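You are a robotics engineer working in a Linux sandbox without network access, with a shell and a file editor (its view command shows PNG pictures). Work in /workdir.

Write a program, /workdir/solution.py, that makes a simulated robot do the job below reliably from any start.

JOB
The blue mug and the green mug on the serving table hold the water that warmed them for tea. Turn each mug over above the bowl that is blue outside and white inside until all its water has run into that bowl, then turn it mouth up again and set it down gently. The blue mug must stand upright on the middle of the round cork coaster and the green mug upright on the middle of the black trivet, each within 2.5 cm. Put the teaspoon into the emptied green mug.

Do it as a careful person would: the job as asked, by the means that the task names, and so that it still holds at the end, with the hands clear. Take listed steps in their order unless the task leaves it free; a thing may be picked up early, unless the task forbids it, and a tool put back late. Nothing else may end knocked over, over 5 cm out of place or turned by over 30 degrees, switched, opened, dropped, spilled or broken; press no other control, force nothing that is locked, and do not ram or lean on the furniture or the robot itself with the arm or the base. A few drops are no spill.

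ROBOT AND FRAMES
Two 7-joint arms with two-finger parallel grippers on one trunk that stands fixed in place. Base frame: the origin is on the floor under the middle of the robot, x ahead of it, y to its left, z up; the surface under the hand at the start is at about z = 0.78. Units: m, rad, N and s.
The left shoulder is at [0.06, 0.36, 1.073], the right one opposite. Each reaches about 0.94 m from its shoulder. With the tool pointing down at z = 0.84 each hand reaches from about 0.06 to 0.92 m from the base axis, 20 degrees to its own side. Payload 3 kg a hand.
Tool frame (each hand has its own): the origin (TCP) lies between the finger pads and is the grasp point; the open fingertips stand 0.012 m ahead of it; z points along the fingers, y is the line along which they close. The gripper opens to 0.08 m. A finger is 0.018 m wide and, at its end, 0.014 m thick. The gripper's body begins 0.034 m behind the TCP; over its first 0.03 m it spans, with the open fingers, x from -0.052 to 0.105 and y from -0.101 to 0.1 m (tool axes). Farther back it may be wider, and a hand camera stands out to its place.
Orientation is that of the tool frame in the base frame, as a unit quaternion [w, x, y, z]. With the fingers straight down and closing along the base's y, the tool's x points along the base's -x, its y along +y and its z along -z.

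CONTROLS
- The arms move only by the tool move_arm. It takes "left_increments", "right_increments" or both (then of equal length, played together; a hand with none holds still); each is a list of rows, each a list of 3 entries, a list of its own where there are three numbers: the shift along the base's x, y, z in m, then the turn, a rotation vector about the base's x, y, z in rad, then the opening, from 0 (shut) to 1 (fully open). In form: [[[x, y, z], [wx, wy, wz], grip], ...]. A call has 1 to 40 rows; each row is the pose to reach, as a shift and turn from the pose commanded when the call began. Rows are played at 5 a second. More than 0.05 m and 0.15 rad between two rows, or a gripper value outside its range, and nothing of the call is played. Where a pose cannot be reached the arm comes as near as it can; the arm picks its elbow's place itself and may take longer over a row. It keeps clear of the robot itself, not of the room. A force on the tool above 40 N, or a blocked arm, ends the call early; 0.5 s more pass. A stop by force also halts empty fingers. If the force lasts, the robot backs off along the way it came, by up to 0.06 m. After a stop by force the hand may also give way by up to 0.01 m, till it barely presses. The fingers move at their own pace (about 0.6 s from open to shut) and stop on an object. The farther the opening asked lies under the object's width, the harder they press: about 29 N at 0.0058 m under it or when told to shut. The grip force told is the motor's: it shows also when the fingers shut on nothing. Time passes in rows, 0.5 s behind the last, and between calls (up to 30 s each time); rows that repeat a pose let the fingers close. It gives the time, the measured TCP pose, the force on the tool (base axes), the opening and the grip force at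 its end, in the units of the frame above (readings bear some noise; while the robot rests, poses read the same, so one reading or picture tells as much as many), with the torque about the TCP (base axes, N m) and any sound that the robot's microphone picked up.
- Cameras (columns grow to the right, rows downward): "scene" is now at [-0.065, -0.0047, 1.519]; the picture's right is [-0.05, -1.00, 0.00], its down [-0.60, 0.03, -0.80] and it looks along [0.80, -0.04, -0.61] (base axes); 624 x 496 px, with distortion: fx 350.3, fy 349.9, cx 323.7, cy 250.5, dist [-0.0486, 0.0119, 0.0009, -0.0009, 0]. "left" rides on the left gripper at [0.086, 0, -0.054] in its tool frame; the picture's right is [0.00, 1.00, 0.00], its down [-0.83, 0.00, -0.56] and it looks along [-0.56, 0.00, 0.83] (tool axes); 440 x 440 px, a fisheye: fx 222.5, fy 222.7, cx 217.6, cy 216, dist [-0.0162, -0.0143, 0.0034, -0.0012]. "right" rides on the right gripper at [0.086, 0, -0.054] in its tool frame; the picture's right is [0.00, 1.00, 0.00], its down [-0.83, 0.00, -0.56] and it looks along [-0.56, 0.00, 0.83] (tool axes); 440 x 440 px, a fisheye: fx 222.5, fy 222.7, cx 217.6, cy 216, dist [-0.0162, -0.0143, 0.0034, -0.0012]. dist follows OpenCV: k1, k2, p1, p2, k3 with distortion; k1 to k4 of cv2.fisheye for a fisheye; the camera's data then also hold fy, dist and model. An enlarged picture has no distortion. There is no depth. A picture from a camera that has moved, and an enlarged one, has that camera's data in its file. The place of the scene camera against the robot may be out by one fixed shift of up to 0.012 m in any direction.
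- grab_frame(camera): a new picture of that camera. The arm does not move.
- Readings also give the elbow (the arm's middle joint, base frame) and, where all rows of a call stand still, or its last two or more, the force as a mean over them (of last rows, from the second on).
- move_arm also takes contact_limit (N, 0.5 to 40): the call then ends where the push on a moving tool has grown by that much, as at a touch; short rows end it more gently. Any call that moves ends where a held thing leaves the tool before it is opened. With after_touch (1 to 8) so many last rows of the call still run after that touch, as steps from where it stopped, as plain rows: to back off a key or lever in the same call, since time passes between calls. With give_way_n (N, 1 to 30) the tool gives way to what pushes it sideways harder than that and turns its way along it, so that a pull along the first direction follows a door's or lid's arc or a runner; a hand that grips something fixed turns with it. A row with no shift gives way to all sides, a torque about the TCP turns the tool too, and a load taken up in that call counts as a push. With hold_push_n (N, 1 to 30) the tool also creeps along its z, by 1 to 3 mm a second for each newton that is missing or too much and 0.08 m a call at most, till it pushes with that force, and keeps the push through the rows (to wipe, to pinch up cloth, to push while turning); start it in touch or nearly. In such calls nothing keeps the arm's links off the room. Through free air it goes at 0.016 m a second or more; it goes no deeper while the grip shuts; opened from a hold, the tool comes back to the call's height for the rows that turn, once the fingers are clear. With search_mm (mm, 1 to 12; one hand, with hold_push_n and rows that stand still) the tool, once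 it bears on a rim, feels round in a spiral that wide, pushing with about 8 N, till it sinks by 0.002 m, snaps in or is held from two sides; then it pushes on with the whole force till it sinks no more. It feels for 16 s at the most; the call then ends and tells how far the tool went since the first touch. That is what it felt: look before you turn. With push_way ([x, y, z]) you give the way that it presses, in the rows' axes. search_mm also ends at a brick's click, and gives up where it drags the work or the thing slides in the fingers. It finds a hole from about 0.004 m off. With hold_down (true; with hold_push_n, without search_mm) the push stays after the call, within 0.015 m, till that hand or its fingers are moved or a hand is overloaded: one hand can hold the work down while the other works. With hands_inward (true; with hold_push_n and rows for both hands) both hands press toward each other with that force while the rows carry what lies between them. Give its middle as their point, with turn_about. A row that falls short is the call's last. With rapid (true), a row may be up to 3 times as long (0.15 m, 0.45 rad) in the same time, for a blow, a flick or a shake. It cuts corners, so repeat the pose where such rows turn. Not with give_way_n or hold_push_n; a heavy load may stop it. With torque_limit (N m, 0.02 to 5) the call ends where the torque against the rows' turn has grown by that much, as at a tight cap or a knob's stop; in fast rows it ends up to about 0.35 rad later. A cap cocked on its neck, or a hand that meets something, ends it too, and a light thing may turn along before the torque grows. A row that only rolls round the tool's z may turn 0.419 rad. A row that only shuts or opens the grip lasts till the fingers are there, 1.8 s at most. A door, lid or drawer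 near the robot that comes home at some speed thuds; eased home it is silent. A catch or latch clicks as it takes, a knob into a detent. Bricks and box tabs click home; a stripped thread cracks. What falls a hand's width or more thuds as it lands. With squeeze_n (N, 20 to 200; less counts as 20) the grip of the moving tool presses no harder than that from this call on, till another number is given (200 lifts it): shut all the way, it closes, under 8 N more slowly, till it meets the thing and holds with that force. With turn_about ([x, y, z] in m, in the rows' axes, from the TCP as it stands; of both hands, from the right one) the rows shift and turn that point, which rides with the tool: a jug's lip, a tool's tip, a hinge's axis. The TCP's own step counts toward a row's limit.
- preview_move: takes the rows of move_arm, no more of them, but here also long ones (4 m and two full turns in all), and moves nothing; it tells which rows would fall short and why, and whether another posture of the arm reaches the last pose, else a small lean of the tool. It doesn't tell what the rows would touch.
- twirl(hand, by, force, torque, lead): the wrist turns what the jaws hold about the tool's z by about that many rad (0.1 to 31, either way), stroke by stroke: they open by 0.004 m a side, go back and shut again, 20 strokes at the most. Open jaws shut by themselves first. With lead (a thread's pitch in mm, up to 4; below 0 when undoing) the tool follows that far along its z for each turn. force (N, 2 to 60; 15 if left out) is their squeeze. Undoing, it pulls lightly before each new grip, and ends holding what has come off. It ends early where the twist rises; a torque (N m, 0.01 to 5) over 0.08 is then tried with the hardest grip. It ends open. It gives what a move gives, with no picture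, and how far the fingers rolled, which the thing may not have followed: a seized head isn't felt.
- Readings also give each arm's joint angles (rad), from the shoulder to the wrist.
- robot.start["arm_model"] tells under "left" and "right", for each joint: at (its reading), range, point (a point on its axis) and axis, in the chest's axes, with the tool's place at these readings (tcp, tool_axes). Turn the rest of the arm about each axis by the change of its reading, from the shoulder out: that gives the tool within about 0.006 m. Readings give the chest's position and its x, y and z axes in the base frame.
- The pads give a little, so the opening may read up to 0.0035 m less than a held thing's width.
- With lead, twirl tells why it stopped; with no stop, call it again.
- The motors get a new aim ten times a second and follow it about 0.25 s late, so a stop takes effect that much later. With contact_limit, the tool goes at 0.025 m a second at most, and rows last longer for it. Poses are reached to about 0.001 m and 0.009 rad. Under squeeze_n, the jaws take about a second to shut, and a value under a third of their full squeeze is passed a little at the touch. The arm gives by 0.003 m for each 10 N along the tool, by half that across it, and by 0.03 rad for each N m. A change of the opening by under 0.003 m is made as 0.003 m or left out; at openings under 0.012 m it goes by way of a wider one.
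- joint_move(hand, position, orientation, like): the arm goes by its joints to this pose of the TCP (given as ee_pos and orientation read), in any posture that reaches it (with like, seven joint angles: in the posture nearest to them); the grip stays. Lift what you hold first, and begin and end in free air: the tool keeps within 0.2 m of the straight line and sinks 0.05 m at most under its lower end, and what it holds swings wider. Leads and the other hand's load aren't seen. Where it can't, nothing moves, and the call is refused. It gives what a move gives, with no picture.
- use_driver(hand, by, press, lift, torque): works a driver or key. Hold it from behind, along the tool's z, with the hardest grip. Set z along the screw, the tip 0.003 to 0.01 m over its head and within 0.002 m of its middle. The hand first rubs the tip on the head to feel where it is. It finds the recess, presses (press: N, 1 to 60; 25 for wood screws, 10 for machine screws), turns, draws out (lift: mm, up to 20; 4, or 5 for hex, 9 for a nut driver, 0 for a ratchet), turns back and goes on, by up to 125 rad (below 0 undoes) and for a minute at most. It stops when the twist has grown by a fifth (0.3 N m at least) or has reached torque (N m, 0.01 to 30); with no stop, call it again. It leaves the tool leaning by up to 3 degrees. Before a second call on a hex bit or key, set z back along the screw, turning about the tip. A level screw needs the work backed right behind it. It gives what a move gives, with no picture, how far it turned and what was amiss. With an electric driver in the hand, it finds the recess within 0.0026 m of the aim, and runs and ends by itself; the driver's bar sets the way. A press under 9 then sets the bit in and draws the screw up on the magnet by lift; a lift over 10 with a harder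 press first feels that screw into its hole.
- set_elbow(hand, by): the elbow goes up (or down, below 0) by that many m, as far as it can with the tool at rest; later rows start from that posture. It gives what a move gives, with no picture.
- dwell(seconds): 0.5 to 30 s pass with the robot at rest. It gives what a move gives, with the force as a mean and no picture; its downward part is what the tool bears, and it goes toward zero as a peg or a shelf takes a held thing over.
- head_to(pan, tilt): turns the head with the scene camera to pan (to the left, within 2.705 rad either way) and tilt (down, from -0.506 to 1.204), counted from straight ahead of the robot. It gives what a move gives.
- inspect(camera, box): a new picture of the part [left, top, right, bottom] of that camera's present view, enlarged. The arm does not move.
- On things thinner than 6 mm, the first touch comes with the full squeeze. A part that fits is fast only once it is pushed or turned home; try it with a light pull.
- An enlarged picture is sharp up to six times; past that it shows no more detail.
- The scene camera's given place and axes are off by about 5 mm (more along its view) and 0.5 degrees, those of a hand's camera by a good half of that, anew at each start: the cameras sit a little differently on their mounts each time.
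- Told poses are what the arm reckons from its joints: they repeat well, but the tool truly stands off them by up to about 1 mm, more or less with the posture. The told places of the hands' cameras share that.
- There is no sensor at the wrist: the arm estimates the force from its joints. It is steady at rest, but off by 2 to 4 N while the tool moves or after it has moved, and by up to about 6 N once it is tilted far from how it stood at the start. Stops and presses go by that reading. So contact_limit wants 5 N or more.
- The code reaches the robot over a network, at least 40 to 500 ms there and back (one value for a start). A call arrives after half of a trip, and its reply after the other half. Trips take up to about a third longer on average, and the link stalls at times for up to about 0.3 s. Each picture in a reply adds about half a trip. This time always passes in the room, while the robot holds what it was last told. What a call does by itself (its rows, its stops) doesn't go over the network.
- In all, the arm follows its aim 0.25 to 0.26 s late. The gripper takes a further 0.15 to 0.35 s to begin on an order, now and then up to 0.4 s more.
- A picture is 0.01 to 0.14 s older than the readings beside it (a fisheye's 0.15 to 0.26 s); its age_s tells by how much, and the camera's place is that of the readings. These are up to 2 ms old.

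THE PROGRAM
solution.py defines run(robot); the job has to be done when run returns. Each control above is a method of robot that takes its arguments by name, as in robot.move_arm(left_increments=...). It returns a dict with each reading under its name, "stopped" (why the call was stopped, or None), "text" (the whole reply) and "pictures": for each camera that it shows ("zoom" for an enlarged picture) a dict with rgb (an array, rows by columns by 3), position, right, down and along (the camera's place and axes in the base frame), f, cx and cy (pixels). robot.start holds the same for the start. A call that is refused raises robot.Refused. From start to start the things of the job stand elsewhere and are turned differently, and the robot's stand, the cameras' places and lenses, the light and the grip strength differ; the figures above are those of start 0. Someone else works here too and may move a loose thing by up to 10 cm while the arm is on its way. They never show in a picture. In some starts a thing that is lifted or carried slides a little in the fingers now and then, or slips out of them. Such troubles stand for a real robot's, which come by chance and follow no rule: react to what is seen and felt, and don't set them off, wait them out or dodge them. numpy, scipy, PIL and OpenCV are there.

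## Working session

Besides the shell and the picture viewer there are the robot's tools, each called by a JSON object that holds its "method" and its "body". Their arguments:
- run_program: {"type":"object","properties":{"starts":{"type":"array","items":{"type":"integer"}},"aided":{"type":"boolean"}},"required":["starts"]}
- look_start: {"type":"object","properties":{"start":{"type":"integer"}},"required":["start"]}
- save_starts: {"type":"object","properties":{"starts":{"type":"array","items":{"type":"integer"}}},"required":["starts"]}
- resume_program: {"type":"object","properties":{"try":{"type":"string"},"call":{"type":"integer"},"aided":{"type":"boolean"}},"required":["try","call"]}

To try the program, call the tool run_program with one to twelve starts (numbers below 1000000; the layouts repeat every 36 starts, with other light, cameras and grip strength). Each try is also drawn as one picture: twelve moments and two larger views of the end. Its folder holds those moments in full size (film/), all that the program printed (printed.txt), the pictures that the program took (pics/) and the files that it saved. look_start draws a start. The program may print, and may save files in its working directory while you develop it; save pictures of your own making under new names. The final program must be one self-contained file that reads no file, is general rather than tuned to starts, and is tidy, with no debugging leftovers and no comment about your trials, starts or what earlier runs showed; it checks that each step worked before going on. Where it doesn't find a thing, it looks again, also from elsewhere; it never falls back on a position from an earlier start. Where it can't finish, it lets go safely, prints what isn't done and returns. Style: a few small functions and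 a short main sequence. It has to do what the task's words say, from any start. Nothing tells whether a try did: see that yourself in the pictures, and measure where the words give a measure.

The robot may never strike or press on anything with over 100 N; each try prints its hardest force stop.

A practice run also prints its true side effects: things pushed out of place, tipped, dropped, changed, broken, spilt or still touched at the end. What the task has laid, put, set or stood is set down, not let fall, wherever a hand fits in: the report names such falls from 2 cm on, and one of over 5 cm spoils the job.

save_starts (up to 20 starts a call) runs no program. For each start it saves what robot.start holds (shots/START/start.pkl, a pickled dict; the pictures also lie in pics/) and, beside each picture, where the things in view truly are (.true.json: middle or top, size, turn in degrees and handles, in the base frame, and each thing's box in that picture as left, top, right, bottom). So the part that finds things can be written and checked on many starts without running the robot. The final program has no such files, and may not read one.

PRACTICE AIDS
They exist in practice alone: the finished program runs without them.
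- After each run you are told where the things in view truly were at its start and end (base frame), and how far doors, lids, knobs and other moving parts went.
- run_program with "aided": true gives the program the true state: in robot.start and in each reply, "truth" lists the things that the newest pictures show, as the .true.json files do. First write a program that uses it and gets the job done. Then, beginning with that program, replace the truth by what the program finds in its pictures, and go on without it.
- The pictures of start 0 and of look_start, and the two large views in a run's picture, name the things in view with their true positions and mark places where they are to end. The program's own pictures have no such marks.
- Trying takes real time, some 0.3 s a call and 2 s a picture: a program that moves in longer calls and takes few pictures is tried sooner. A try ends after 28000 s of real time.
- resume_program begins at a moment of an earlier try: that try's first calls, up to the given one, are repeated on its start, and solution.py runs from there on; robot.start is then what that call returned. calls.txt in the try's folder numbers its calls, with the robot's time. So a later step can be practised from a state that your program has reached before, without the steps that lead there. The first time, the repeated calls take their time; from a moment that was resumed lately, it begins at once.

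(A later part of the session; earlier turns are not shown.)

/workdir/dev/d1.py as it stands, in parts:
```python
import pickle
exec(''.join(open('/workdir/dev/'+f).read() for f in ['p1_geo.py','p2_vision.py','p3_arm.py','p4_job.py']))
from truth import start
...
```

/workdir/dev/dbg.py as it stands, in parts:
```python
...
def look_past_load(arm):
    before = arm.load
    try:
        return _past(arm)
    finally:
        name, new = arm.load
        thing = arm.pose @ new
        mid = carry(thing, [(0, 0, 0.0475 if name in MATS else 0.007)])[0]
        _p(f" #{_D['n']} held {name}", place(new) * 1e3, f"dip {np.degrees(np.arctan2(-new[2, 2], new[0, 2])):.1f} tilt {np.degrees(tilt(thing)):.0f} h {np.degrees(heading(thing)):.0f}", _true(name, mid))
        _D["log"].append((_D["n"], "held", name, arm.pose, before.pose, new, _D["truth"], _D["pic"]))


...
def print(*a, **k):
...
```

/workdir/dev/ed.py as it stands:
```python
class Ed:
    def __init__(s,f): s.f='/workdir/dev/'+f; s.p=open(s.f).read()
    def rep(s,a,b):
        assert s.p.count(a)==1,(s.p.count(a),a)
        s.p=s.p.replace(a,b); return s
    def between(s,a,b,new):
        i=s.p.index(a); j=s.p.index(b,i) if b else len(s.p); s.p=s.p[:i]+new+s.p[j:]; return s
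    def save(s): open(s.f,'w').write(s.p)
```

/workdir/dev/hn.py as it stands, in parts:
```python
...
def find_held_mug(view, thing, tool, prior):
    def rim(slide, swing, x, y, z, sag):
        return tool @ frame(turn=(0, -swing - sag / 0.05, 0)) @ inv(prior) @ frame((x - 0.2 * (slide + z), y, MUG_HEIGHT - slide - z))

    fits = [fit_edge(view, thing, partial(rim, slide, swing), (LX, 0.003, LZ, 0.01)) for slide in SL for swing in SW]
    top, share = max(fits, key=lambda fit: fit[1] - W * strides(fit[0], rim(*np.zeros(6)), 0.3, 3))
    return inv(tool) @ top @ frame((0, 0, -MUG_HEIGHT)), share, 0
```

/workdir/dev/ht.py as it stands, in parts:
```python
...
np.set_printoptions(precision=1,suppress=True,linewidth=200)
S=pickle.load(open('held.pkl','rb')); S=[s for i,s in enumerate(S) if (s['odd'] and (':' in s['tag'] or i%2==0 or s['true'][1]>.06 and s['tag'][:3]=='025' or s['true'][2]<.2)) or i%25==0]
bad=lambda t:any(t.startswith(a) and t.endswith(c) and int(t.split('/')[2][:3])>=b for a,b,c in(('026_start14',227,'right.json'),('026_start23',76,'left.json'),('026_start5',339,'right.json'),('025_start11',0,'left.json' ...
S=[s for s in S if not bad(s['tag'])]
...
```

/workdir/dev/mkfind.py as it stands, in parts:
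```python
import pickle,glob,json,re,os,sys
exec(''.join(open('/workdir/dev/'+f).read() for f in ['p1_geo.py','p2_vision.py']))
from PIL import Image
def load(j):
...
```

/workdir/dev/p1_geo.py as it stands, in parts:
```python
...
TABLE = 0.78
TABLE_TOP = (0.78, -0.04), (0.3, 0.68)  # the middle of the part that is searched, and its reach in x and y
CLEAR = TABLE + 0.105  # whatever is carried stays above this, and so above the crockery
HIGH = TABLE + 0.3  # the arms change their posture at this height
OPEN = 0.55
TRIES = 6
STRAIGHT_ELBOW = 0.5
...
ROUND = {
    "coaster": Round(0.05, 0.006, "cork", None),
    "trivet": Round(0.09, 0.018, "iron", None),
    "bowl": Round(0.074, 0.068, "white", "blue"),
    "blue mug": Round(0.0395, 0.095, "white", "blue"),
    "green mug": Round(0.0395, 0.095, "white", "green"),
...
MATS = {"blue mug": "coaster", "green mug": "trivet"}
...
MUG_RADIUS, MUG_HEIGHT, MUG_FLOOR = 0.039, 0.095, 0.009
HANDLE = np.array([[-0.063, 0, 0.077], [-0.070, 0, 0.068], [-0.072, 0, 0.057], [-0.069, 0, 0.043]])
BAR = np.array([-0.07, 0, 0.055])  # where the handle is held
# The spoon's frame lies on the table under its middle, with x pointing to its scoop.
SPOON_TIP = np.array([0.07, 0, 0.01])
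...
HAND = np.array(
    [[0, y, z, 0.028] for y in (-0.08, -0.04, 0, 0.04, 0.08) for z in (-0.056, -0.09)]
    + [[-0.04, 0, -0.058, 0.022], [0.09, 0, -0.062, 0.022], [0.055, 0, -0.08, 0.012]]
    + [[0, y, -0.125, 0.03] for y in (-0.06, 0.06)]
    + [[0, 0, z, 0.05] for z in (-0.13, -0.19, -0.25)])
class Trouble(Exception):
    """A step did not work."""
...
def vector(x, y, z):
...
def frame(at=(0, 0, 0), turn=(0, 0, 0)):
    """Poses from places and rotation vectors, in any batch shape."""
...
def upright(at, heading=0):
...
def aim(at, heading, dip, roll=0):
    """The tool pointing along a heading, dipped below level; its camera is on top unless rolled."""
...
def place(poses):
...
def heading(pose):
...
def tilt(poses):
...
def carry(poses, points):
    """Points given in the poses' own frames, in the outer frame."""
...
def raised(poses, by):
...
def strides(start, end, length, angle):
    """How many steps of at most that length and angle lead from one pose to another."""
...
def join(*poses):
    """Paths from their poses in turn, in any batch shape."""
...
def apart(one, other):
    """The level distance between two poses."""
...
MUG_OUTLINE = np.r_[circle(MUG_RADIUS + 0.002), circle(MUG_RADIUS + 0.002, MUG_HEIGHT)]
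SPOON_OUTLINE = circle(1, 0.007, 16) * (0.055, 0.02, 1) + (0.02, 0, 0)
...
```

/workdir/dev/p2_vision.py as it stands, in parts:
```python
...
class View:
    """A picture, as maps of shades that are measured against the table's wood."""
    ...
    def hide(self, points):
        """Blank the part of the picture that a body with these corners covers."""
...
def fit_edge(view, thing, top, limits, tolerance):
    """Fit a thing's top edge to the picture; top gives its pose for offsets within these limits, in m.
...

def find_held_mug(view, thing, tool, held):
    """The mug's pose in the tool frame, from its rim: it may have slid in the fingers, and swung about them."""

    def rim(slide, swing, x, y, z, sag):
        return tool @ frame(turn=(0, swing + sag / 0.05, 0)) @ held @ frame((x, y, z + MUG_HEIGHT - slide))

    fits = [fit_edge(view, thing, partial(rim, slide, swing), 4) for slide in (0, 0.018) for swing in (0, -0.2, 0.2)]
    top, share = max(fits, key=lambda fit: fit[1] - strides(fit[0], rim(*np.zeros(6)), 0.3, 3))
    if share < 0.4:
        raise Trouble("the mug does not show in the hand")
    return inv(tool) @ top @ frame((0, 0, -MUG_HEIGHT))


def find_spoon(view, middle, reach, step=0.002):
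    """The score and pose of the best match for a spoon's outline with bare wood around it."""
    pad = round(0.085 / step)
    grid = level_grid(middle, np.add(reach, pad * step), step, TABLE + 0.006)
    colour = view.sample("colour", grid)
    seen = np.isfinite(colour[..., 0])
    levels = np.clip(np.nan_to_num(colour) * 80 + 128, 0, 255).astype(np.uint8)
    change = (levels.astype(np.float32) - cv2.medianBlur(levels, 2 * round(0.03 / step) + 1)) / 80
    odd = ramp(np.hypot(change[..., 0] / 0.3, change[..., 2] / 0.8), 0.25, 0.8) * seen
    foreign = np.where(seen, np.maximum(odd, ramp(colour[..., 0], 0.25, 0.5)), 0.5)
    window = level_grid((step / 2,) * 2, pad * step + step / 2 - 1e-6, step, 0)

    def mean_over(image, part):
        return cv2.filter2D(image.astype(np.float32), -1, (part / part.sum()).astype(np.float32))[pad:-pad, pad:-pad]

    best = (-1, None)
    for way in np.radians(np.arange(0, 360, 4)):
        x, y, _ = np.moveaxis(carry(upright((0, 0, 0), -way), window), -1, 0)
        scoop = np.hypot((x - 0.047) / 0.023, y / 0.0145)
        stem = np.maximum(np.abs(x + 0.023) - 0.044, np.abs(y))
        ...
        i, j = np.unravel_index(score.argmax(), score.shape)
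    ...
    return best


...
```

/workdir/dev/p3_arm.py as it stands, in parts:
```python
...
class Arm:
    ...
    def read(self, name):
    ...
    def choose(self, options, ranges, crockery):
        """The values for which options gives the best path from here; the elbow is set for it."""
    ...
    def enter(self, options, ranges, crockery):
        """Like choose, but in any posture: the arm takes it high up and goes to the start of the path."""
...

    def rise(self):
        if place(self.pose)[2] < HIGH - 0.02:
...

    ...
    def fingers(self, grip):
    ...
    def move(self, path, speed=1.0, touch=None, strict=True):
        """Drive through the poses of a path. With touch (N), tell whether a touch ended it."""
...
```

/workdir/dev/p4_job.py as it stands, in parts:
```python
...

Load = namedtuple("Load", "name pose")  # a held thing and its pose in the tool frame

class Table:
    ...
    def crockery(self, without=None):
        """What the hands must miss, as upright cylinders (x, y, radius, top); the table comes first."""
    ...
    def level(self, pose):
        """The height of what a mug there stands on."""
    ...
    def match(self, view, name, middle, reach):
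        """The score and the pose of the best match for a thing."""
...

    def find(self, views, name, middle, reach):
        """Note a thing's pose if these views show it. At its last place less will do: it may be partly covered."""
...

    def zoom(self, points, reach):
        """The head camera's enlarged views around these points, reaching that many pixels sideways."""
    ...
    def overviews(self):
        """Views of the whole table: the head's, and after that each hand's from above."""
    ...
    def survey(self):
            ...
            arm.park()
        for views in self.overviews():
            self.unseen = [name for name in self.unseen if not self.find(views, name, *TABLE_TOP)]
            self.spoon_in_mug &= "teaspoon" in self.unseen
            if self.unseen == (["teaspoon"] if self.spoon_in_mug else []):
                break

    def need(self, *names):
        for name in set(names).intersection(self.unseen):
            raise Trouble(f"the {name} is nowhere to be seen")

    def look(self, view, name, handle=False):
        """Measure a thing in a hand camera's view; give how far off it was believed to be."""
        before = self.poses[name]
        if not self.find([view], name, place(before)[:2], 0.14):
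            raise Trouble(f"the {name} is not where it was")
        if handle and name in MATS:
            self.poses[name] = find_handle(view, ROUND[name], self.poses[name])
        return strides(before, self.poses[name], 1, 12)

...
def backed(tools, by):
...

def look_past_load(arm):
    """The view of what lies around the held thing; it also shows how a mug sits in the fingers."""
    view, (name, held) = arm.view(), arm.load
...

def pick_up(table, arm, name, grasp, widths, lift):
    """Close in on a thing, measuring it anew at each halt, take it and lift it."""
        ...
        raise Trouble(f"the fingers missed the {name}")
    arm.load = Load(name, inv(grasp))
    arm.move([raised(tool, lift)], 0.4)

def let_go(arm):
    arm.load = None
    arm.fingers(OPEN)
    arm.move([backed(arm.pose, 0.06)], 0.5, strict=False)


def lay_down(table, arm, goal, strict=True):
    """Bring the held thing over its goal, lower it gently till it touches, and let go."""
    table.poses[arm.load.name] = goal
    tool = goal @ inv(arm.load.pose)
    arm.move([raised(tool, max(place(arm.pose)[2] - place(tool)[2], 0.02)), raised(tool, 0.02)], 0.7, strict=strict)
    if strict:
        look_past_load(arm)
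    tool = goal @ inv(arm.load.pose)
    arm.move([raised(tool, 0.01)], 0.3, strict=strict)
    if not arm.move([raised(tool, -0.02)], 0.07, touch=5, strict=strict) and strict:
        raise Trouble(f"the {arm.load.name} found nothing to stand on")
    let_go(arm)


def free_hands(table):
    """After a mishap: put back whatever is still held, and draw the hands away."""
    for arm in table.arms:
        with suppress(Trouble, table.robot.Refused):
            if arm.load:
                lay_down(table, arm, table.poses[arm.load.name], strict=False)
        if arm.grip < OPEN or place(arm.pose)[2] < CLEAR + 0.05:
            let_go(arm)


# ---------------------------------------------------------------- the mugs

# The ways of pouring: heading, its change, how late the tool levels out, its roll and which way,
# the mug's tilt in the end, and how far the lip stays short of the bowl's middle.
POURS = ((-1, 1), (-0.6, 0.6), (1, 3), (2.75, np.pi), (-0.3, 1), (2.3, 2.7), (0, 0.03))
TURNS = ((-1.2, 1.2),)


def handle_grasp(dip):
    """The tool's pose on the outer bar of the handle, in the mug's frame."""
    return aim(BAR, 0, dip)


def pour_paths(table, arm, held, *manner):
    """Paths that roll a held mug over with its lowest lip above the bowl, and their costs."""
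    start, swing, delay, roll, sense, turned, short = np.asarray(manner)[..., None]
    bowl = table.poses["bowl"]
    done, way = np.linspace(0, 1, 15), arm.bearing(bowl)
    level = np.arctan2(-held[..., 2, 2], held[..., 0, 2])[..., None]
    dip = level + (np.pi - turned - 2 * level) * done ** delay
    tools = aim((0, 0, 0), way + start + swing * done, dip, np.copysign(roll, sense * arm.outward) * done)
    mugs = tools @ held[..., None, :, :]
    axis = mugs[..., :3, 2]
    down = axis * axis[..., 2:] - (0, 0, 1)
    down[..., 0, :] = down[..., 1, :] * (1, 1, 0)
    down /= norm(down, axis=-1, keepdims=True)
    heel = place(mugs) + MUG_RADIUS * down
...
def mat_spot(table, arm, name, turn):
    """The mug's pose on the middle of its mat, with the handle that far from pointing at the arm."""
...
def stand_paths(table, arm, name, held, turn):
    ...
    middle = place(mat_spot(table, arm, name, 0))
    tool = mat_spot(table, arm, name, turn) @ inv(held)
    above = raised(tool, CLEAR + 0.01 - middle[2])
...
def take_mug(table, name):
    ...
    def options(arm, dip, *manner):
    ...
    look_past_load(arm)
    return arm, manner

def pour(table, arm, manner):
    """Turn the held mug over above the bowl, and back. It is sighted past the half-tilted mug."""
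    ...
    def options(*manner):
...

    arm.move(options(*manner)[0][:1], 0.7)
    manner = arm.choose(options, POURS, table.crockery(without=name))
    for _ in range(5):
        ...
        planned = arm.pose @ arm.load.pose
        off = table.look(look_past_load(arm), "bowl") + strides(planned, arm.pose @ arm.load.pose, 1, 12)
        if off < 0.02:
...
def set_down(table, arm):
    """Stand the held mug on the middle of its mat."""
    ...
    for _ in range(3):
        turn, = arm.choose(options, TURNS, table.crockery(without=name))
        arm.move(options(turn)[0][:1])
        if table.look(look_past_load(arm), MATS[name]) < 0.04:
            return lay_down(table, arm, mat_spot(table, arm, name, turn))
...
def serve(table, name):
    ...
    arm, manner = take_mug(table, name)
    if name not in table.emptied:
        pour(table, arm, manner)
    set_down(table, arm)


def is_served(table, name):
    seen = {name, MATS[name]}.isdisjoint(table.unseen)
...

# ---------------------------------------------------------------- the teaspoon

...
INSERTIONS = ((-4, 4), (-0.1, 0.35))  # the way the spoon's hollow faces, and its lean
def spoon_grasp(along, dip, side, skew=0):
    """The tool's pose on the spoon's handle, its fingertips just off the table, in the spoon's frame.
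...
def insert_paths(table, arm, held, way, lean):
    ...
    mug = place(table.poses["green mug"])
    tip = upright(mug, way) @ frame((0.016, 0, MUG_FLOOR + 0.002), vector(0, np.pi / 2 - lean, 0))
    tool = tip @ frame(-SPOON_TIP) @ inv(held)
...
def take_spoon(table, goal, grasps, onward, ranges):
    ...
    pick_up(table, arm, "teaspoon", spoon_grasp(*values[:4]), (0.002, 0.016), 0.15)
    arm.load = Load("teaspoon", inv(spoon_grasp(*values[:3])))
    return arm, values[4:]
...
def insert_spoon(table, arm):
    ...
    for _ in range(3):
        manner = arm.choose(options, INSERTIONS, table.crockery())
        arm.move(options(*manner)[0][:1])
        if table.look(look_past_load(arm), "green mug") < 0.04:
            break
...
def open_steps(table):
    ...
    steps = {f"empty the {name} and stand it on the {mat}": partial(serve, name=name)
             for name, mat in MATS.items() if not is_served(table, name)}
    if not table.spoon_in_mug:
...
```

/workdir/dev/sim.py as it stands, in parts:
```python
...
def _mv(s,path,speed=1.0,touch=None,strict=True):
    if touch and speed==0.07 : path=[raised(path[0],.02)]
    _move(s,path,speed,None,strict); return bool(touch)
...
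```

```bash
cd /workdir/dev; python3 - <<'EOF'
from ed import Ed
e=Ed('p2_vision.py')
e.between('def find_held_mug(','def find_spoon(','''def find_held_mug(view, thing, tool, taken):
    """The mug's pose in the tool frame, from its rim: since it was taken it may have slid, and swung about the fingers."""

    def rim(slide, swing, x=0, y=0, z=0, sag=0):
        top = frame((x - BAR_SLANT * (slide + z), y, MUG_HEIGHT - slide - z))
        return tool @ frame(turn=(0, -swing - sag / 0.05, 0)) @ taken @ top

    fits = [fit_edge(view, thing, partial(rim, slide, swing), np.array((0.004, 0.003, 0.02, 0.01)), 0.002)
            for slide in (0, 0.016, 0.032) for swing in (-0.2, 0, 0.2, 0.45, 0.7, 0.95)]
    top, share = max(fits, key=lambda fit: fit[1] - strides(fit[0], rim(0, 0), 0.3, 3))
    if share < 0.25:
        raise Trouble("the mug does not show in the hand")
    return inv(tool) @ top @ frame((0, 0, -MUG_HEIGHT))


''')
e.save()
e=Ed('p1_geo.py')
e.rep('''BAR = np.array([-0.07, 0, 0.055])  # where the handle is held
''','''BAR, BAR_SLANT = np.array([-0.067, 0, 0.04]), 0.2  # the foot of the handle's outer bar, and how the bar leans out
''')
e.save()
EOF
cat > ht2.py <<'EOF'
import pickle,sys,time
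from multiprocessing import Pool
src=''.join(open('/workdir/dev/'+f).read() for f in ['p1_geo.py','p2_vision.py'])
src=src.replace('''    if share < 0.25:
        raise Trouble("the mug does not show in the hand")
    return inv(tool) @ top @ frame((0, 0, -MUG_HEIGHT))''','''    return inv(tool) @ top @ frame((0, 0, -MUG_HEIGHT)), share''')
for a in sys.argv[1:]:
    x,y=a.split('=>'); assert x in src; src=src.replace(x,y)
exec(src); cv2.setNumThreads(1)
np.set_printoptions(precision=1,suppress=True,linewidth=200)
S=pickle.load(open('held.pkl','rb')); S=[s for i,s in enumerate(S) if (s['odd'] and (':' in s['tag'] or i%2==0 or s['true'][1]>.06 and s['tag'][:3]=='025' or s['true'][2]<.2)) or i%25==0]
bad=lambda t:any(t.startswith(a) and t.endswith(c) and int(t.split('/')[2][:3])>=b for a,b,c in(('026_start14',227,'right.json'),('026_start23',76,'left.json'),('026_start5',339,'right.json'),('025_start11',0,'left.json'),('026_start17',470,'right.json')))
S=[s for s in S if not bad(s['tag'])]
def one(s):
    v=View(s['pic'],s['tool'][:3,:3]@s['err'])
    z0=.04 if s['tag'][:3]=='025' else .055 if ':' in s['tag'] else min(s['true'][1],.063); prior=aim((-{.04:.066,.055:.069}.get(z0,.065),0,z0),0,s['true'][2]+.03 if ':' in s['tag'] else np.arcsin(-s['tool'][2,2]))
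    Q,q=find_held_mug(v,ROUND[s["name"]],s["tool"],inv(prior)); G=inv(Q)
    k=np.array([1e3,1e3,57.3]); got=np.array([-G[0,3],G[2,3],np.arcsin(-G[2,2])])*k; e=got-np.array(s['true'])*k
    if np.abs(e).max()>5 or q<.5: print(s['tag'],'true',np.array(s['true'])*k,'got',got,np.round(q*100),flush=True)
    return [*e,q]
t0=time.time()
with Pool(2) as P: E=np.array(P.map(one,S))
np.set_printoptions(precision=2); print(len(E),np.median(E,0),1.5*np.median(np.abs(E-np.median(E,0)),0),E.min(0),E.max(0),2*(time.time()-t0)/len(E),sep='\n')
EOF
export OMP_NUM_THREADS=1 OPENBLAS_NUM_THREADS=1; python3 ht2.py
```

```text
025_start14/pics/050_right.json true [ 70.5  82.2 -16.5] got [ 62.8  76.1 -18.3] 61.0
025_start14/pics/053_right.json true [ 71.1  81.4 -17. ] got [ 62.8  76.1 -18.3] 59.0
023_start6:16 true [68.8 53.7 40.4] got [72.2 58.8 41.6] 86.0
163
[1.81 0.79 0.3  0.89]
[1.14 1.51 0.65 0.08]
[-8.36 -6.09 -2.92  0.59]
[4.23 5.11 3.15 0.98]
0.2963292525589832
```

```bash
cd /workdir/dev; python3 - <<'EOF'
from ed import Ed
e=Ed('p2_vision.py'); e.rep("share < 0.25","share < 0.4").save()
e=Ed('p1_geo.py')
e.rep('''TABLE_TOP = (0.78, -0.04), (0.3, 0.68)  # the middle of the part that is searched, and its reach in x and y
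''','''TABLE_MIDDLE, TABLE_REACH = (0.73, -0.04), (0.25, 0.68)  # the part of it that the hands can reach
''')
e.rep("TRIES = 6","TRIES = 8").save()
e=Ed('p3_arm.py')
e.rep('''    def rise(self):''','''    def proceed(self, options, ranges, crockery):
        """Go to the start of the best path: in the present posture if that has room, else in another."""
        try:
            values = self.choose(options, ranges, crockery)
        except OutOfReach:
            return self.enter(options, ranges, crockery)
        self.move(options(*values)[0][:1])
        return values

    def rise(self):''')
e.save()
e=Ed('p4_job.py')
e.rep('''Load = namedtuple("Load", "name pose")  # a held thing and its pose in the tool frame''',
'''Load = namedtuple("Load", "name pose taken")  # a held thing, with its pose in the tool frame now and at first''')
e.between("    def find(self, views","    def zoom(",'''    def find(self, views, name, middle, reach, least=0.45):
        """Note a thing's pose if these views show it within reach, with at least that score."""
        score, pose = max((self.match(view, name, middle, reach) for view in views), key=lambda match: match[0])
        if score > least:
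            keeps_heading = name in MATS and name in self.poses
            self.poses[name] = upright(place(pose), heading(self.poses[name])) if keeps_heading else pose
        return score > least

''')
e.between("        for views in self.overviews():","    def need(",'''        for views in self.overviews():
            for name in [*self.unseen]:
                if self.find(views, name, TABLE_MIDDLE, np.add(TABLE_REACH, (0.1 * (name in MATS), 0))):
                    self.unseen.remove(name)
            self.spoon_in_mug &= "teaspoon" in self.unseen
            covered = [mat for name, mat in MATS.items() if self.is_served(name)] + ["teaspoon"] * self.spoon_in_mug
            if set(self.unseen) <= set(covered):
                break

    def is_served(self, name):
        """Whether a mug is empty and on its mat. A mat may be hidden under it; then only a hand has measured that."""
        if name not in self.emptied or name in self.unseen:
            return False
        return apart(self.poses[name], self.poses[MATS[name]]) < (0.04 if MATS[name] in self.unseen else 0.02)

''')
e.between('''        """Measure a thing in a hand camera's view''','''            raise Trouble(f"the {name} is not where it was")''','''        """Measure a thing in a hand camera's view; give how far off it was believed to be.

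        Right at its last place a lower score will do, for it may be partly covered.
        """
        before = self.poses[name]
        if not any(self.find([view], name, place(before)[:2], *area) for area in ((0.14,), (0.03, 0.28))):
''')
e.between("def look_past_load(arm):","def pick_up(",'''def load_outline(arm):
    return carry(arm.pose @ arm.load.pose, MUG_OUTLINE if arm.load.name in MATS else SPOON_OUTLINE)


def look_past_load(arm):
    """The view of what lies around the held thing; it also shows how a mug sits in the fingers."""
    view, (name, _, taken) = arm.view(), arm.load
    if name in MATS:
        arm.load = Load(name, find_held_mug(view, ROUND[name], arm.pose, taken), taken)
    view.hide(load_outline(arm))
    return view


''')
e.rep("arm.load = Load(name, inv(grasp))","arm.load = Load(name, inv(grasp), inv(grasp))")
e.between("def let_go(arm):","# ---------------------------------------------------------------- the mugs",'''def let_go(arm):
    """Open the fingers a little, draw back, and only then open them wide."""
    arm.load = None
    arm.fingers(min(float(arm.read("opening") + 0.014) / 0.08, OPEN))
    arm.move([backed(arm.pose, 0.06)], 0.5, strict=False)
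    arm.grip = OPEN


def level_dip(held):
    """The tool's dip at which a held thing is level."""
    return np.arctan2(-held[..., 2, 2], held[..., 0, 2])


def landing(goal, held):
    """The tool's pose that lays a held thing at its goal.

    A mug that has swung down in the fingers lands on the far edge of its foot, so that the hand clears the table.
    """
    lean = 0.65 * np.maximum(0.38 - level_dip(held), 0) * (held[..., 0, 2] > 0.9)
    return goal @ frame((MUG_RADIUS, 0, 0), vector(0, lean, 0)) @ frame((-MUG_RADIUS, 0, 0)) @ inv(held)


def lay_down(table, arm, goal, strict=True):
    """Bring the held thing over its goal, lower it gently till it rests there, and let go."""
    table.poses[arm.load.name] = goal
    tool = landing(goal, arm.load.pose)
    start = raised(arm.pose, max(CLEAR - load_outline(arm)[:, 2].min(), 0) * (apart(arm.pose, tool) > 0.04))
    above = raised(tool, max(place(start)[2] - place(tool)[2], 0.03))
    arm.move([start, above, raised(tool, 0.03)], 0.7, strict=strict)
    with suppress(Trouble):
        look_past_load(arm)
    tool = landing(goal, arm.load.pose)
    arm.move([raised(tool, 0.012)], 0.3, strict=strict)
    gap = place(arm.pose)[2] - place(tool)[2]
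    for _ in range(5):
        arm.move([raised(arm.pose, -gap - 0.015)], 0.07, touch=5, strict=False)
        gap, before = place(arm.pose)[2] - place(tool)[2], gap
        if gap < 0.004 or before - gap < 0.002:
            break
    let_go(arm)


def free_hands(table):
    """After a mishap: put back whatever is still held, and draw the hands away."""
    for arm in table.arms:
        with suppress(Trouble, table.robot.Refused):
            if arm.load:
                lay_down(table, arm, table.poses[arm.load.name], strict=False)
                continue
        if arm.grip < OPEN or place(arm.pose)[2] < CLEAR + 0.05:
            let_go(arm)


''')
e.between("def handle_grasp(dip):","def pour_paths(",'''def handle_grasp(dip):
    """The tool's pose on the outer bar of the handle, in the mug's frame.

    It holds as low as the palm allows, so that the handle has the longest way to slide before it leaves the pads.
    """
    up = 0.025 * np.maximum(dip - 0.75, 0)
    return aim(BAR + vector(-BAR_SLANT * up, 0, up), 0, dip)


def check_hold(arm):
    """The view past a full mug, whose handle must still lie well between the fingers."""
    view = look_past_load(arm)
    if norm(place(inv(arm.load.pose)) - place(inv(arm.load.taken))) > 0.014:
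        raise Trouble(f"the {arm.load.name} has slid in the fingers")
    return view


''')
e.rep("level = np.arctan2(-held[..., 2, 2], held[..., 0, 2])[..., None]","level = level_dip(held)[..., None]")
e.rep("tool = mat_spot(table, arm, name, turn) @ inv(held)","tool = landing(mat_spot(table, arm, name, turn), held)")
e.rep('''    look_past_load(arm)
    return arm, manner''','''    return arm, manner''')
e.rep('''    arm.move(options(*manner)[0][:1], 0.7)
''','''    check_hold(arm)
    arm.move(options(*manner)[0][:1], 0.7)
''')
e.rep('table.look(look_past_load(arm), "bowl")','table.look(check_hold(arm), "bowl")')
e.rep('''        turn, = arm.choose(options, TURNS, table.crockery(without=name))
        arm.move(options(turn)[0][:1])
''','''        turn, = arm.proceed(options, TURNS, table.crockery(without=name))
''')
e.rep('''    if name not in table.emptied:
        pour(table, arm, manner)
    set_down(table, arm)
''','''    if name in table.emptied:
        look_past_load(arm)
    else:
        pour(table, arm, manner)
    set_down(table, arm)
''')
e.between("def is_served(table, name):","# ---------------------------------------------------------------- the teaspoon","")
e.rep("MUG_FLOOR + 0.002","MUG_FLOOR + 0.005")
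e.rep('''    arm.load = Load("teaspoon", inv(spoon_grasp(*values[:3])))''','''    arm.load = arm.load._replace(pose=inv(spoon_grasp(*values[:3])))''')
e.rep('''        manner = arm.choose(options, INSERTIONS, table.crockery())
        arm.move(options(*manner)[0][:1])
''','''        manner = arm.proceed(options, INSERTIONS, table.crockery())
''')
e.rep("if not is_served(table, name)}","if not table.is_served(name)}")
e.save()
EOF
python3 - <<'EOF'
exec(''.join(open('/workdir/dev/'+f).read() for f in ['p1_geo.py','p2_vision.py','p3_arm.py','p4_job.py']))
np.set_printoptions(precision=3,suppress=True)
for d in(.6,.38,.2,0,-.3):
    h=inv(handle_grasp(d)); t=landing(np.eye(4),h); print(d,level_dip(h),place(t),np.degrees(tilt(t@h)),(carry(t,HAND[:,:3])[:,2]-HAND[:,3]).min())
for d,s in((.8,-1),(.8,1),(2.3,1),(2.3,-1),(1.5,1)):
    h=inv(spoon_grasp(-.03,d,s)); print(d,s,level_dip(h),h[0,2])
EOF
```

```text
0.6 0.6000000000000002 [-0.067  0.     0.04 ] 0.0 0.017735838860524926
0.38 0.3799999999999998 [-0.067 -0.     0.04 ] 0.0 0.002366801802892598
0.2 0.19999999999999996 [-0.062 -0.     0.052] 6.7036062030305406 0.010172874276599665
0 -2.220446049250313e-16 [-0.054  0.     0.065] 14.152057539731318 0.0180973625373322
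-0.3 -0.3000000000000001 [-0.04   0.     0.081] 25.324734544782366 0.028108171488622512
0.8 -1 0.7999999999999998 0.6967067093471655
0.8 1 2.3415926535897933 -0.6967067093471655
2.3 1 0.8415926535897934 0.6662760212798241
2.3 -1 2.3 -0.6662760212798241
1.5 1 1.6415926535897933 -0.07073720166770298
```

```bash
cd /workdir/dev; python3 - <<'EOF'
from ed import Ed
Ed('p4_job.py').rep(" * (held[..., 0, 2] > 0.9)","").save()
Ed('dbg.py').rep("name, new = arm.load","name, new, _ = arm.load").rep('''place(new) * 1e3, f"dip''','''"tcp", place(inv(new)) * 1e3, f"dip''').save()
Ed('sim.py').rep("raised(path[0],.02)","raised(path[0],.015)").save()
EOF
sh build.sh dbg; export OMP_NUM_THREADS=1 OPENBLAS_NUM_THREADS=1; cat simall.sh; (python3 sim.py 2 5 > o1 2>&1 & python3 sim.py 8 11 > o2 2>&1; wait); cat o1 o2
```

```text
export OMP_NUM_THREADS=1 OPENBLAS_NUM_THREADS=1; cd /workdir/dev; (python3 sim.py $(seq 0 17) > o1 2>&1 &  python3 sim.py $(seq 18 35) > o2 2>&1; wait); cat o1 o2
2 L 0.20 a34 0.21 0.34 R 0.35 a44 0.36 0.35 R 0.35 d72 k0.01 l0.32 0.35 <Done.> min 0.21 rows 512 36s
5 L 0.24 a41 0.35 0.35 R 0.21 a30 0.25 0.29 R 0.24 d51 k0.28 l0.19 0.31 <Done.> min 0.23 rows 530 37s
8 L 0.33 a39 0.37 0.35 R 0.27 a35 0.27 0.35 R 0.36 d73f k-0.00 l-0.04 0.35 <Done.> min 0.25 rows 505 39s
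11 L 0.18 a69 0.35 0.35 R 0.20 a33 0.22 0.26 R 0.25 d53 k0.06 l0.24 0.40 <Done.> min 0.22 rows 526 39s
```

{"method": "run_program", "body": {"starts": [2,5,8,11,14,17,9,21], "aided": true}}

```text
start 2: the program ran to its end; ended at 595 s after 250 calls; force stops 0; side effects: none; picture: runs/027_start2/film.png
truly, at the start (base frame, m): mug middle [0.788, 0.176, 0.827], turned 180.0 degrees; slop bowl middle [0.901, -0.116, 0.814], turned -92.0 degrees; coaster top [0.66, 0.198, 0.786], turned 176.0 degrees; mug middle [0.665, -0.276, 0.827], turned 180.0 degrees; trivet top [0.676, -0.521, 0.798], turned -176.0 degrees; teaspoon middle [0.649, -0.152, 0.787], turned -100.0 degrees; coaster middle [0.66, 0.198, 0.783], turned 176.0 degrees
truly, at the end (base frame, m): mug middle [0.643, 0.2, 0.833], turned 178.0 degrees; slop bowl middle [0.901, -0.116, 0.814], turned -92.0 degrees; coaster top [0.66, 0.198, 0.786], turned 176.0 degrees; mug middle [0.657, -0.505, 0.845], turned 166.0 degrees; trivet top [0.676, -0.521, 0.798], turned -176.0 degrees; teaspoon middle [0.645, -0.192, 0.787], turned -133.0 degrees; trivet middle [0.676, -0.521, 0.789], turned -176.0 degrees; sponge middle [0.925, -0.7, 0.796]
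truly, parts that move: left serving table drawer slides from 0 (shut) to 340 (open) mm: 0 at the start, 0 to 0 on the way, 0 at the end; kettle switch turns from 0 (shut) to 14 (open) degrees: 0 at the start, 0 to 0 on the way, 0 at the end; kettle lid turns from 0 (shut) to 82 (open) degrees: -0 at the start, -0 to -0 on the way, -0 at the end; middle serving table drawer slides from 0 (shut) to 340 (open) mm: 0 at the start, 0 to 0 on the way, 0 at the end
Trying to empty the blue mug and stand it on the coaster: the blue mug has slid in the fingers.
Trying to put the teaspoon into the green mug: the green mug is not where it was.
Trying to put the teaspoon into the green mug: the green mug is not where it was.
Trying to put the teaspoon into the green mug: the teaspoon has slipped out of the fingers.
Trying to put the teaspoon into the green mug: the green mug is not where it was.
Trying to put the teaspoon into the green mug: the teaspoon is not where the hand was going.
Trying to put the teaspoon into the green mug: the teaspoon is not where the hand was going.
Trying to put the teaspoon into the green mug: the teaspoon is not where the hand was going.
Trying to put the teaspoon into the green mug: the teaspoon is not where the hand was going.
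Not done: put the teaspoon into the green mug.

start 5: the program ran to its end; ended at 328 s after 108 calls; force stops 0; side effects: none; picture: runs/027_start5/film.png
truly, at the start (base frame, m): mug middle [0.955, 0.405, 0.827], turned 180.0 degrees; slop bowl middle [0.694, 0.195, 0.814], turned -113.0 degrees; coaster top [0.719, 0.41, 0.786], turned -166.0 degrees; mug middle [0.629, -0.132, 0.827], turned 180.0 degrees; trivet top [0.646, -0.401, 0.798], turned 39.0 degrees; teaspoon middle [0.712, 0.035, 0.787], turned 0.0 degrees; trivet middle [0.646, -0.401, 0.789], turned 39.0 degrees; tea bag middle [0.834, -0.234, 0.784]; tea bag middle [0.833, -0.172, 0.784]
truly, at the end (base frame, m): mug middle [0.7, 0.406, 0.833], turned -161.0 degrees; slop bowl middle [0.694, 0.195, 0.814], turned -113.0 degrees; coaster top [0.719, 0.41, 0.786], turned -166.0 degrees; mug middle [0.625, -0.395, 0.845], turned 163.0 degrees; teaspoon middle [0.635, -0.384, 0.867], turned -63.0 degrees; trivet middle [0.646, -0.401, 0.789], turned 39.0 degrees; coaster middle [0.719, 0.41, 0.783], turned -166.0 degrees; sponge middle [0.875, -0.65, 0.796]
truly, parts that move: kettle lid turns from 0 (shut) to 82 (open) degrees: -0 at the start, -0 to -0 on the way, -0 at the end; kettle switch turns from 0 (shut) to 14 (open) degrees: 0 at the start, 0 to 0 on the way, 0 at the end; left serving table drawer slides from 0 (shut) to 340 (open) mm: 0 at the start, 0 to 0 on the way, 0 at the end; middle serving table drawer slides from 0 (shut) to 340 (open) mm: 0 at the start, 0 to 0 on the way, 0 at the end
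Done.

start 8: the program ran to its end; ended at 593 s after 254 calls; force stops 0; side effects: mug tipped; picture: runs/027_start8/film.png
truly, at the start (base frame, m): mug middle [0.868, 0.318, 0.827], turned 180.0 degrees; slop bowl middle [0.836, 0.085, 0.814], turned -35.0 degrees; coaster top [0.626, 0.327, 0.786], turned 26.0 degrees; mug middle [0.666, -0.091, 0.827], turned 180.0 degrees; trivet top [0.641, -0.301, 0.798], turned -5.0 degrees; teaspoon middle [0.593, 0.049, 0.787], turned 95.0 degrees; trivet middle [0.641, -0.301, 0.789], turned -5.0 degrees; coaster middle [0.626, 0.327, 0.783], turned 26.0 degrees
truly, at the end (base frame, m): mug middle [0.609, 0.325, 0.833], turned -165.0 degrees; slop bowl middle [0.836, 0.085, 0.814], turned -35.0 degrees; coaster top [0.626, 0.327, 0.786], turned 26.0 degrees; mug middle [0.659, -0.102, 0.848], turned -167.0 degrees; trivet top [0.641, -0.301, 0.798], turned -5.0 degrees; teaspoon middle [0.593, 0.049, 0.787], turned 95.0 degrees; sponge middle [0.875, -0.6, 0.796]; coaster middle [0.626, 0.327, 0.783], turned 26.0 degrees; trivet middle [0.641, -0.301, 0.789], turned -5.0 degrees
truly, parts that move: kettle switch turns from 0 (shut) to 14 (open) degrees: 0 at the start, 0 to 0 on the way, 0 at the end; kettle lid turns from 0 (shut) to 82 (open) degrees: -0 at the start, -0 to -0 on the way, -0 at the end; left serving table drawer slides from 0 (shut) to 340 (open) mm: 0 at the start, 0 to 0 on the way, 0 at the end; middle serving table drawer slides from 0 (shut) to 340 (open) mm: 0 at the start, 0 to 0 on the way, 0 at the end
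Trying to empty the blue mug and stand it on the coaster: the blue mug has slid in the fingers.
Trying to empty the green mug and stand it on the trivet: the green mug has slipped out of the fingers.
Trying to empty the green mug and stand it on the trivet: the green mug is nowhere to be seen.
Trying to empty the green mug and stand it on the trivet: the green mug is nowhere to be seen.
Trying to empty the green mug and stand it on the trivet: the green mug is nowhere to be seen.
Trying to empty the green mug and stand it on the trivet: the green mug is nowhere to be seen.
Trying to empty the green mug and stand it on the trivet: the green mug is nowhere to be seen.
Trying to empty the green mug and stand it on the trivet: the green mug is nowhere to be seen.
Trying to empty the green mug and stand it on the trivet: the green mug is nowhere to be seen.
Trying to put the teaspoon into the green mug: the green mug is nowhere to be seen.
Trying to put the teaspoon into the green mug: the green mug is nowhere to be seen.
Trying to put the teaspoon into the green mug: the green mug is nowhere to be seen.
Trying to put the teaspoon into the green mug: the green mug is nowhere to be seen.
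Trying to put the teaspoon into the green mug: the green mug is nowhere to be seen.
Trying to put the teaspoon into the green mug: the green mug is nowhere to be seen.
Trying to put the teaspoon into the green mug: the green mug is nowhere to be seen.
Trying to put the teaspoon into the green mug: the green mug is nowhere to be seen.
Not done: empty the green mug and stand it on the trivet; put the teaspoon into the green mug.

start 11: the program ran to its end; ended at 557 s after 168 calls; force stops 0; side effects: none; picture: runs/027_start11/film.png
truly, at the start (base frame, m): mug middle [0.921, 0.131, 0.827], turned 180.0 degrees; slop bowl middle [0.75, 0.205, 0.814], turned -23.0 degrees; coaster top [0.736, 0.4, 0.786], turned -88.0 degrees; mug middle [0.681, -0.176, 0.827], turned 180.0 degrees; trivet top [0.643, -0.429, 0.798], turned 175.0 degrees; teaspoon middle [0.758, 0.036, 0.787], turned 4.0 degrees
truly, at the end (base frame, m): mug middle [0.717, 0.398, 0.833], turned -176.0 degrees; slop bowl middle [0.75, 0.205, 0.814], turned -23.0 degrees; coaster top [0.736, 0.4, 0.786], turned -88.0 degrees; mug middle [0.627, -0.425, 0.845], turned 163.0 degrees; trivet top [0.643, -0.429, 0.798], turned 175.0 degrees; teaspoon middle [0.63, -0.421, 0.866], turned -42.0 degrees; trivet middle [0.643, -0.429, 0.789], turned 175.0 degrees; coaster middle [0.736, 0.4, 0.783], turned -88.0 degrees; sponge middle [0.875, -0.65, 0.796]
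truly, parts that move: left serving table drawer slides from 0 (shut) to 340 (open) mm: 0 at the start, 0 to 0 on the way, 0 at the end; kettle switch turns from 0 (shut) to 14 (open) degrees: 0 at the start, 0 to 0 on the way, 0 at the end; kettle lid turns from 0 (shut) to 82 (open) degrees: -0 at the start, -0 to -0 on the way, -0 at the end; middle serving table drawer slides from 0 (shut) to 340 (open) mm: 0 at the start, 0 to 0 on the way, 0 at the end
Trying to put the teaspoon into the green mug: neither arm can take the teaspoon where it has to go.
Trying to put the teaspoon into the green mug: neither arm can take the teaspoon where it has to go.
Trying to put the teaspoon into the green mug: neither arm can take the teaspoon where it has to go.
Trying to put the teaspoon into the green mug: neither arm can take the teaspoon where it has to go.
Trying to put the teaspoon into the green mug: neither arm can take the teaspoon where it has to go.
Trying to put the teaspoon into the green mug: neither arm can take the teaspoon where it has to go.
Trying to put the teaspoon into the green mug: neither arm can take the teaspoon where it has to go.
Not done: put the teaspoon into the green mug.

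start 14: the program ran to its end; ended at 712 s after 297 calls; force stops 0; side effects: slop bowl tipped; spilled 28 ml or g; slop bowl was pushed out of place; something was spilt; picture: runs/027_start14/film.png
truly, at the start (base frame, m): mug middle [0.784, 0.3, 0.827], turned 180.0 degrees; slop bowl middle [0.88, 0.125, 0.814], turned 97.0 degrees; coaster top [0.71, 0.455, 0.786], turned -84.0 degrees; mug middle [0.646, -0.197, 0.827], turned 180.0 degrees; trivet top [0.616, -0.372, 0.798], turned 91.0 degrees; teaspoon middle [0.711, -0.076, 0.787], turned 62.0 degrees; trivet middle [0.616, -0.372, 0.789], turned 91.0 degrees; coaster middle [0.71, 0.455, 0.783], turned -84.0 degrees
truly, at the end (base frame, m): mug middle [0.875, 0.185, 0.843], turned -7.0 degrees; slop bowl middle [0.877, 0.168, 0.828], turned 126.0 degrees; coaster top [0.71, 0.455, 0.786], turned -84.0 degrees; mug middle [0.646, -0.197, 0.827], turned 180.0 degrees; trivet top [0.616, -0.372, 0.798], turned 91.0 degrees; teaspoon middle [0.711, -0.076, 0.787], turned 62.0 degrees; coaster middle [0.71, 0.455, 0.783], turned -84.0 degrees; trivet middle [0.616, -0.372, 0.789], turned 91.0 degrees; sponge middle [0.875, -0.6, 0.796]
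truly, parts that move: left serving table drawer slides from 0 (shut) to 340 (open) mm: 0 at the start, 0 to 0 on the way, 0 at the end; kettle switch turns from 0 (shut) to 14 (open) degrees: 0 at the start, 0 to 0 on the way, 0 at the end; kettle lid turns from 0 (shut) to 82 (open) degrees: -0 at the start, -0 to -0 on the way, -0 at the end
Trying to empty the blue mug and stand it on the coaster: the blue mug has slipped out of the fingers.
Trying to empty the blue mug and stand it on the coaster: the bowl is nowhere to be seen.
Trying to empty the blue mug and stand it on the coaster: the bowl is nowhere to be seen.
Trying to empty the blue mug and stand it on the coaster: the bowl is nowhere to be seen.
Trying to empty the blue mug and stand it on the coaster: the bowl is nowhere to be seen.
Trying to empty the blue mug and stand it on the coaster: the bowl is nowhere to be seen.
Trying to empty the blue mug and stand it on the coaster: the bowl is nowhere to be seen.
Trying to empty the blue mug and stand it on the coaster: the bowl is nowhere to be seen.
Trying to empty the green mug and stand it on the trivet: the bowl is nowhere to be seen.
Trying to empty the green mug and stand it on the trivet: the bowl is nowhere to be seen.
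Trying to empty the green mug and stand it on the trivet: the bowl is nowhere to be seen.
Trying to empty the green mug and stand it on the trivet: the bowl is nowhere to be seen.
Trying to empty the green mug and stand it on the trivet: the bowl is nowhere to be seen.
Trying to empty the green mug and stand it on the trivet: the bowl is nowhere to be seen.
Trying to empty the green mug and stand it on the trivet: the bowl is nowhere to be seen.
Trying to empty the green mug and stand it on the trivet: the bowl is nowhere to be seen.
Trying to put the teaspoon into the green mug: the green mug is not empty yet.
Trying to put the teaspoon into the green mug: the green mug is not empty yet.
Trying to put the teaspoon into the green mug: the green mug is not empty yet.
Trying to put the teaspoon into the green mug: the green mug is not empty yet.
Trying to put the teaspoon into the green mug: the green mug is not empty yet.
Trying to put the teaspoon into the green mug: the green mug is not empty yet.
Trying to put the teaspoon into the green mug: the green mug is not empty yet.
Trying to put the teaspoon into the green mug: the green mug is not empty yet.
Not done: empty the blue mug and stand it on the coaster; empty the green mug and stand it on the trivet; put the teaspoon into the green mug.

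start 17: the program ran to its end; ended at 284 s after 102 calls; force stops 0; side effects: none; picture: runs/027_start17/film.png
truly, at the start (base frame, m): mug middle [0.931, 0.268, 0.827], turned 180.0 degrees; slop bowl middle [0.848, -0.005, 0.814], turned -34.0 degrees; coaster top [0.67, 0.171, 0.786], turned -174.0 degrees; mug middle [0.787, -0.194, 0.827], turned 180.0 degrees; trivet top [0.689, -0.476, 0.798], turned 51.0 degrees; teaspoon middle [0.63, 0.023, 0.787], turned 81.0 degrees; coaster middle [0.67, 0.171, 0.783], turned -174.0 degrees
truly, at the end (base frame, m): mug middle [0.651, 0.17, 0.833], turned -179.0 degrees; slop bowl middle [0.848, -0.005, 0.814], turned -34.0 degrees; coaster top [0.67, 0.171, 0.786], turned -174.0 degrees; mug middle [0.673, -0.463, 0.845], turned 150.0 degrees; teaspoon middle [0.687, -0.489, 0.875], turned 91.0 degrees; trivet middle [0.689, -0.476, 0.789], turned 51.0 degrees; sponge middle [0.925, -0.7, 0.796]
truly, parts that move: kettle switch turns from 0 (shut) to 14 (open) degrees: 0 at the start, 0 to 0 on the way, 0 at the end; kettle lid turns from 0 (shut) to 82 (open) degrees: -0 at the start, -0 to -0 on the way, -0 at the end; left serving table drawer slides from 0 (shut) to 340 (open) mm: 0 at the start, 0 to 0 on the way, 0 at the end; middle serving table drawer slides from 0 (shut) to 340 (open) mm: 0 at the start, 0 to 0 on the way, 0 at the end
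Done.

start 9: the program ran to its end; ended at 263 s after 105 calls; force stops 0; side effects: none; picture: runs/027_start9/film.png
truly, at the start (base frame, m): mug middle [0.94, 0.347, 0.827], turned 180.0 degrees; slop bowl middle [0.855, 0.144, 0.814], turned 174.0 degrees; coaster top [0.674, 0.412, 0.786], turned 94.0 degrees; mug middle [0.744, -0.164, 0.827], turned 180.0 degrees; trivet top [0.693, -0.443, 0.798], turned -36.0 degrees; teaspoon middle [0.645, -0.06, 0.787], turned 85.0 degrees; coaster middle [0.674, 0.412, 0.783], turned 94.0 degrees
truly, at the end (base frame, m): mug middle [0.658, 0.403, 0.833], turned -149.0 degrees; slop bowl middle [0.855, 0.144, 0.814], turned 174.0 degrees; mug middle [0.673, -0.436, 0.845], turned 158.0 degrees; trivet top [0.693, -0.443, 0.798], turned -36.0 degrees; teaspoon middle [0.69, -0.422, 0.868], turned -89.0 degrees; trivet middle [0.693, -0.443, 0.789], turned -36.0 degrees; coaster middle [0.674, 0.412, 0.783], turned 94.0 degrees; sponge middle [0.925, -0.65, 0.796]
truly, parts that move: kettle switch turns from 0 (shut) to 14 (open) degrees: 0 at the start, 0 to 0 on the way, 0 at the end; kettle lid turns from 0 (shut) to 82 (open) degrees: -0 at the start, -0 to -0 on the way, -0 at the end; left serving table drawer slides from 0 (shut) to 340 (open) mm: 0 at the start, 0 to 0 on the way, 0 at the end; middle serving table drawer slides from 0 (shut) to 340 (open) mm: 0 at the start, 0 to 0 on the way, 0 at the end
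Done.

start 21: the program ran to its end; ended at 649 s after 207 calls; force stops 0; side effects: none; picture: runs/027_start21/film.png
truly, at the start (base frame, m): mug middle [0.858, 0.319, 0.827], turned 180.0 degrees; slop bowl middle [0.916, 0.084, 0.814], turned 173.0 degrees; coaster top [0.678, 0.356, 0.786], turned 135.0 degrees; mug middle [0.734, -0.144, 0.827], turned 180.0 degrees; trivet top [0.692, -0.36, 0.798], turned -11.0 degrees; teaspoon middle [0.777, 0.129, 0.787], turned 98.0 degrees; coaster middle [0.678, 0.356, 0.783], turned 135.0 degrees; trivet middle [0.692, -0.36, 0.789], turned -11.0 degrees
truly, at the end (base frame, m): mug middle [0.66, 0.349, 0.833], turned -152.0 degrees; slop bowl middle [0.916, 0.084, 0.814], turned 173.0 degrees; mug middle [0.673, -0.355, 0.845], turned 160.0 degrees; trivet top [0.692, -0.36, 0.798], turned -11.0 degrees; teaspoon middle [0.682, -0.377, 0.867], turned 75.0 degrees; trivet middle [0.692, -0.36, 0.789], turned -11.0 degrees; coaster middle [0.678, 0.356, 0.783], turned 135.0 degrees; sponge middle [0.925, -0.65, 0.796]
truly, parts that move: left serving table drawer slides from 0 (shut) to 340 (open) mm: 0 at the start, 0 to 0 on the way, 0 at the end; kettle switch turns from 0 (shut) to 14 (open) degrees: 0 at the start, 0 to 0 on the way, 0 at the end; kettle lid turns from 0 (shut) to 82 (open) degrees: -0 at the start, -0 to -0 on the way, -0 at the end; middle serving table drawer slides from 0 (shut) to 340 (open) mm: 0 at the start, 0 to 0 on the way, 0 at the end
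Trying to empty the green mug and stand it on the trivet: the green mug has slid in the fingers.
Trying to put the teaspoon into the green mug: neither arm can take the teaspoon where it has to go.
Trying to put the teaspoon into the green mug: neither arm can take the teaspoon where it has to go.
Trying to put the teaspoon into the green mug: neither arm can take the teaspoon where it has to go.
Trying to put the teaspoon into the green mug: neither arm can take the teaspoon where it has to go.
Trying to put the teaspoon into the green mug: neither arm can take the teaspoon where it has to go.
Trying to put the teaspoon into the green mug: neither arm can take the teaspoon where it has to go.
Not done: put the teaspoon into the green mug.
```

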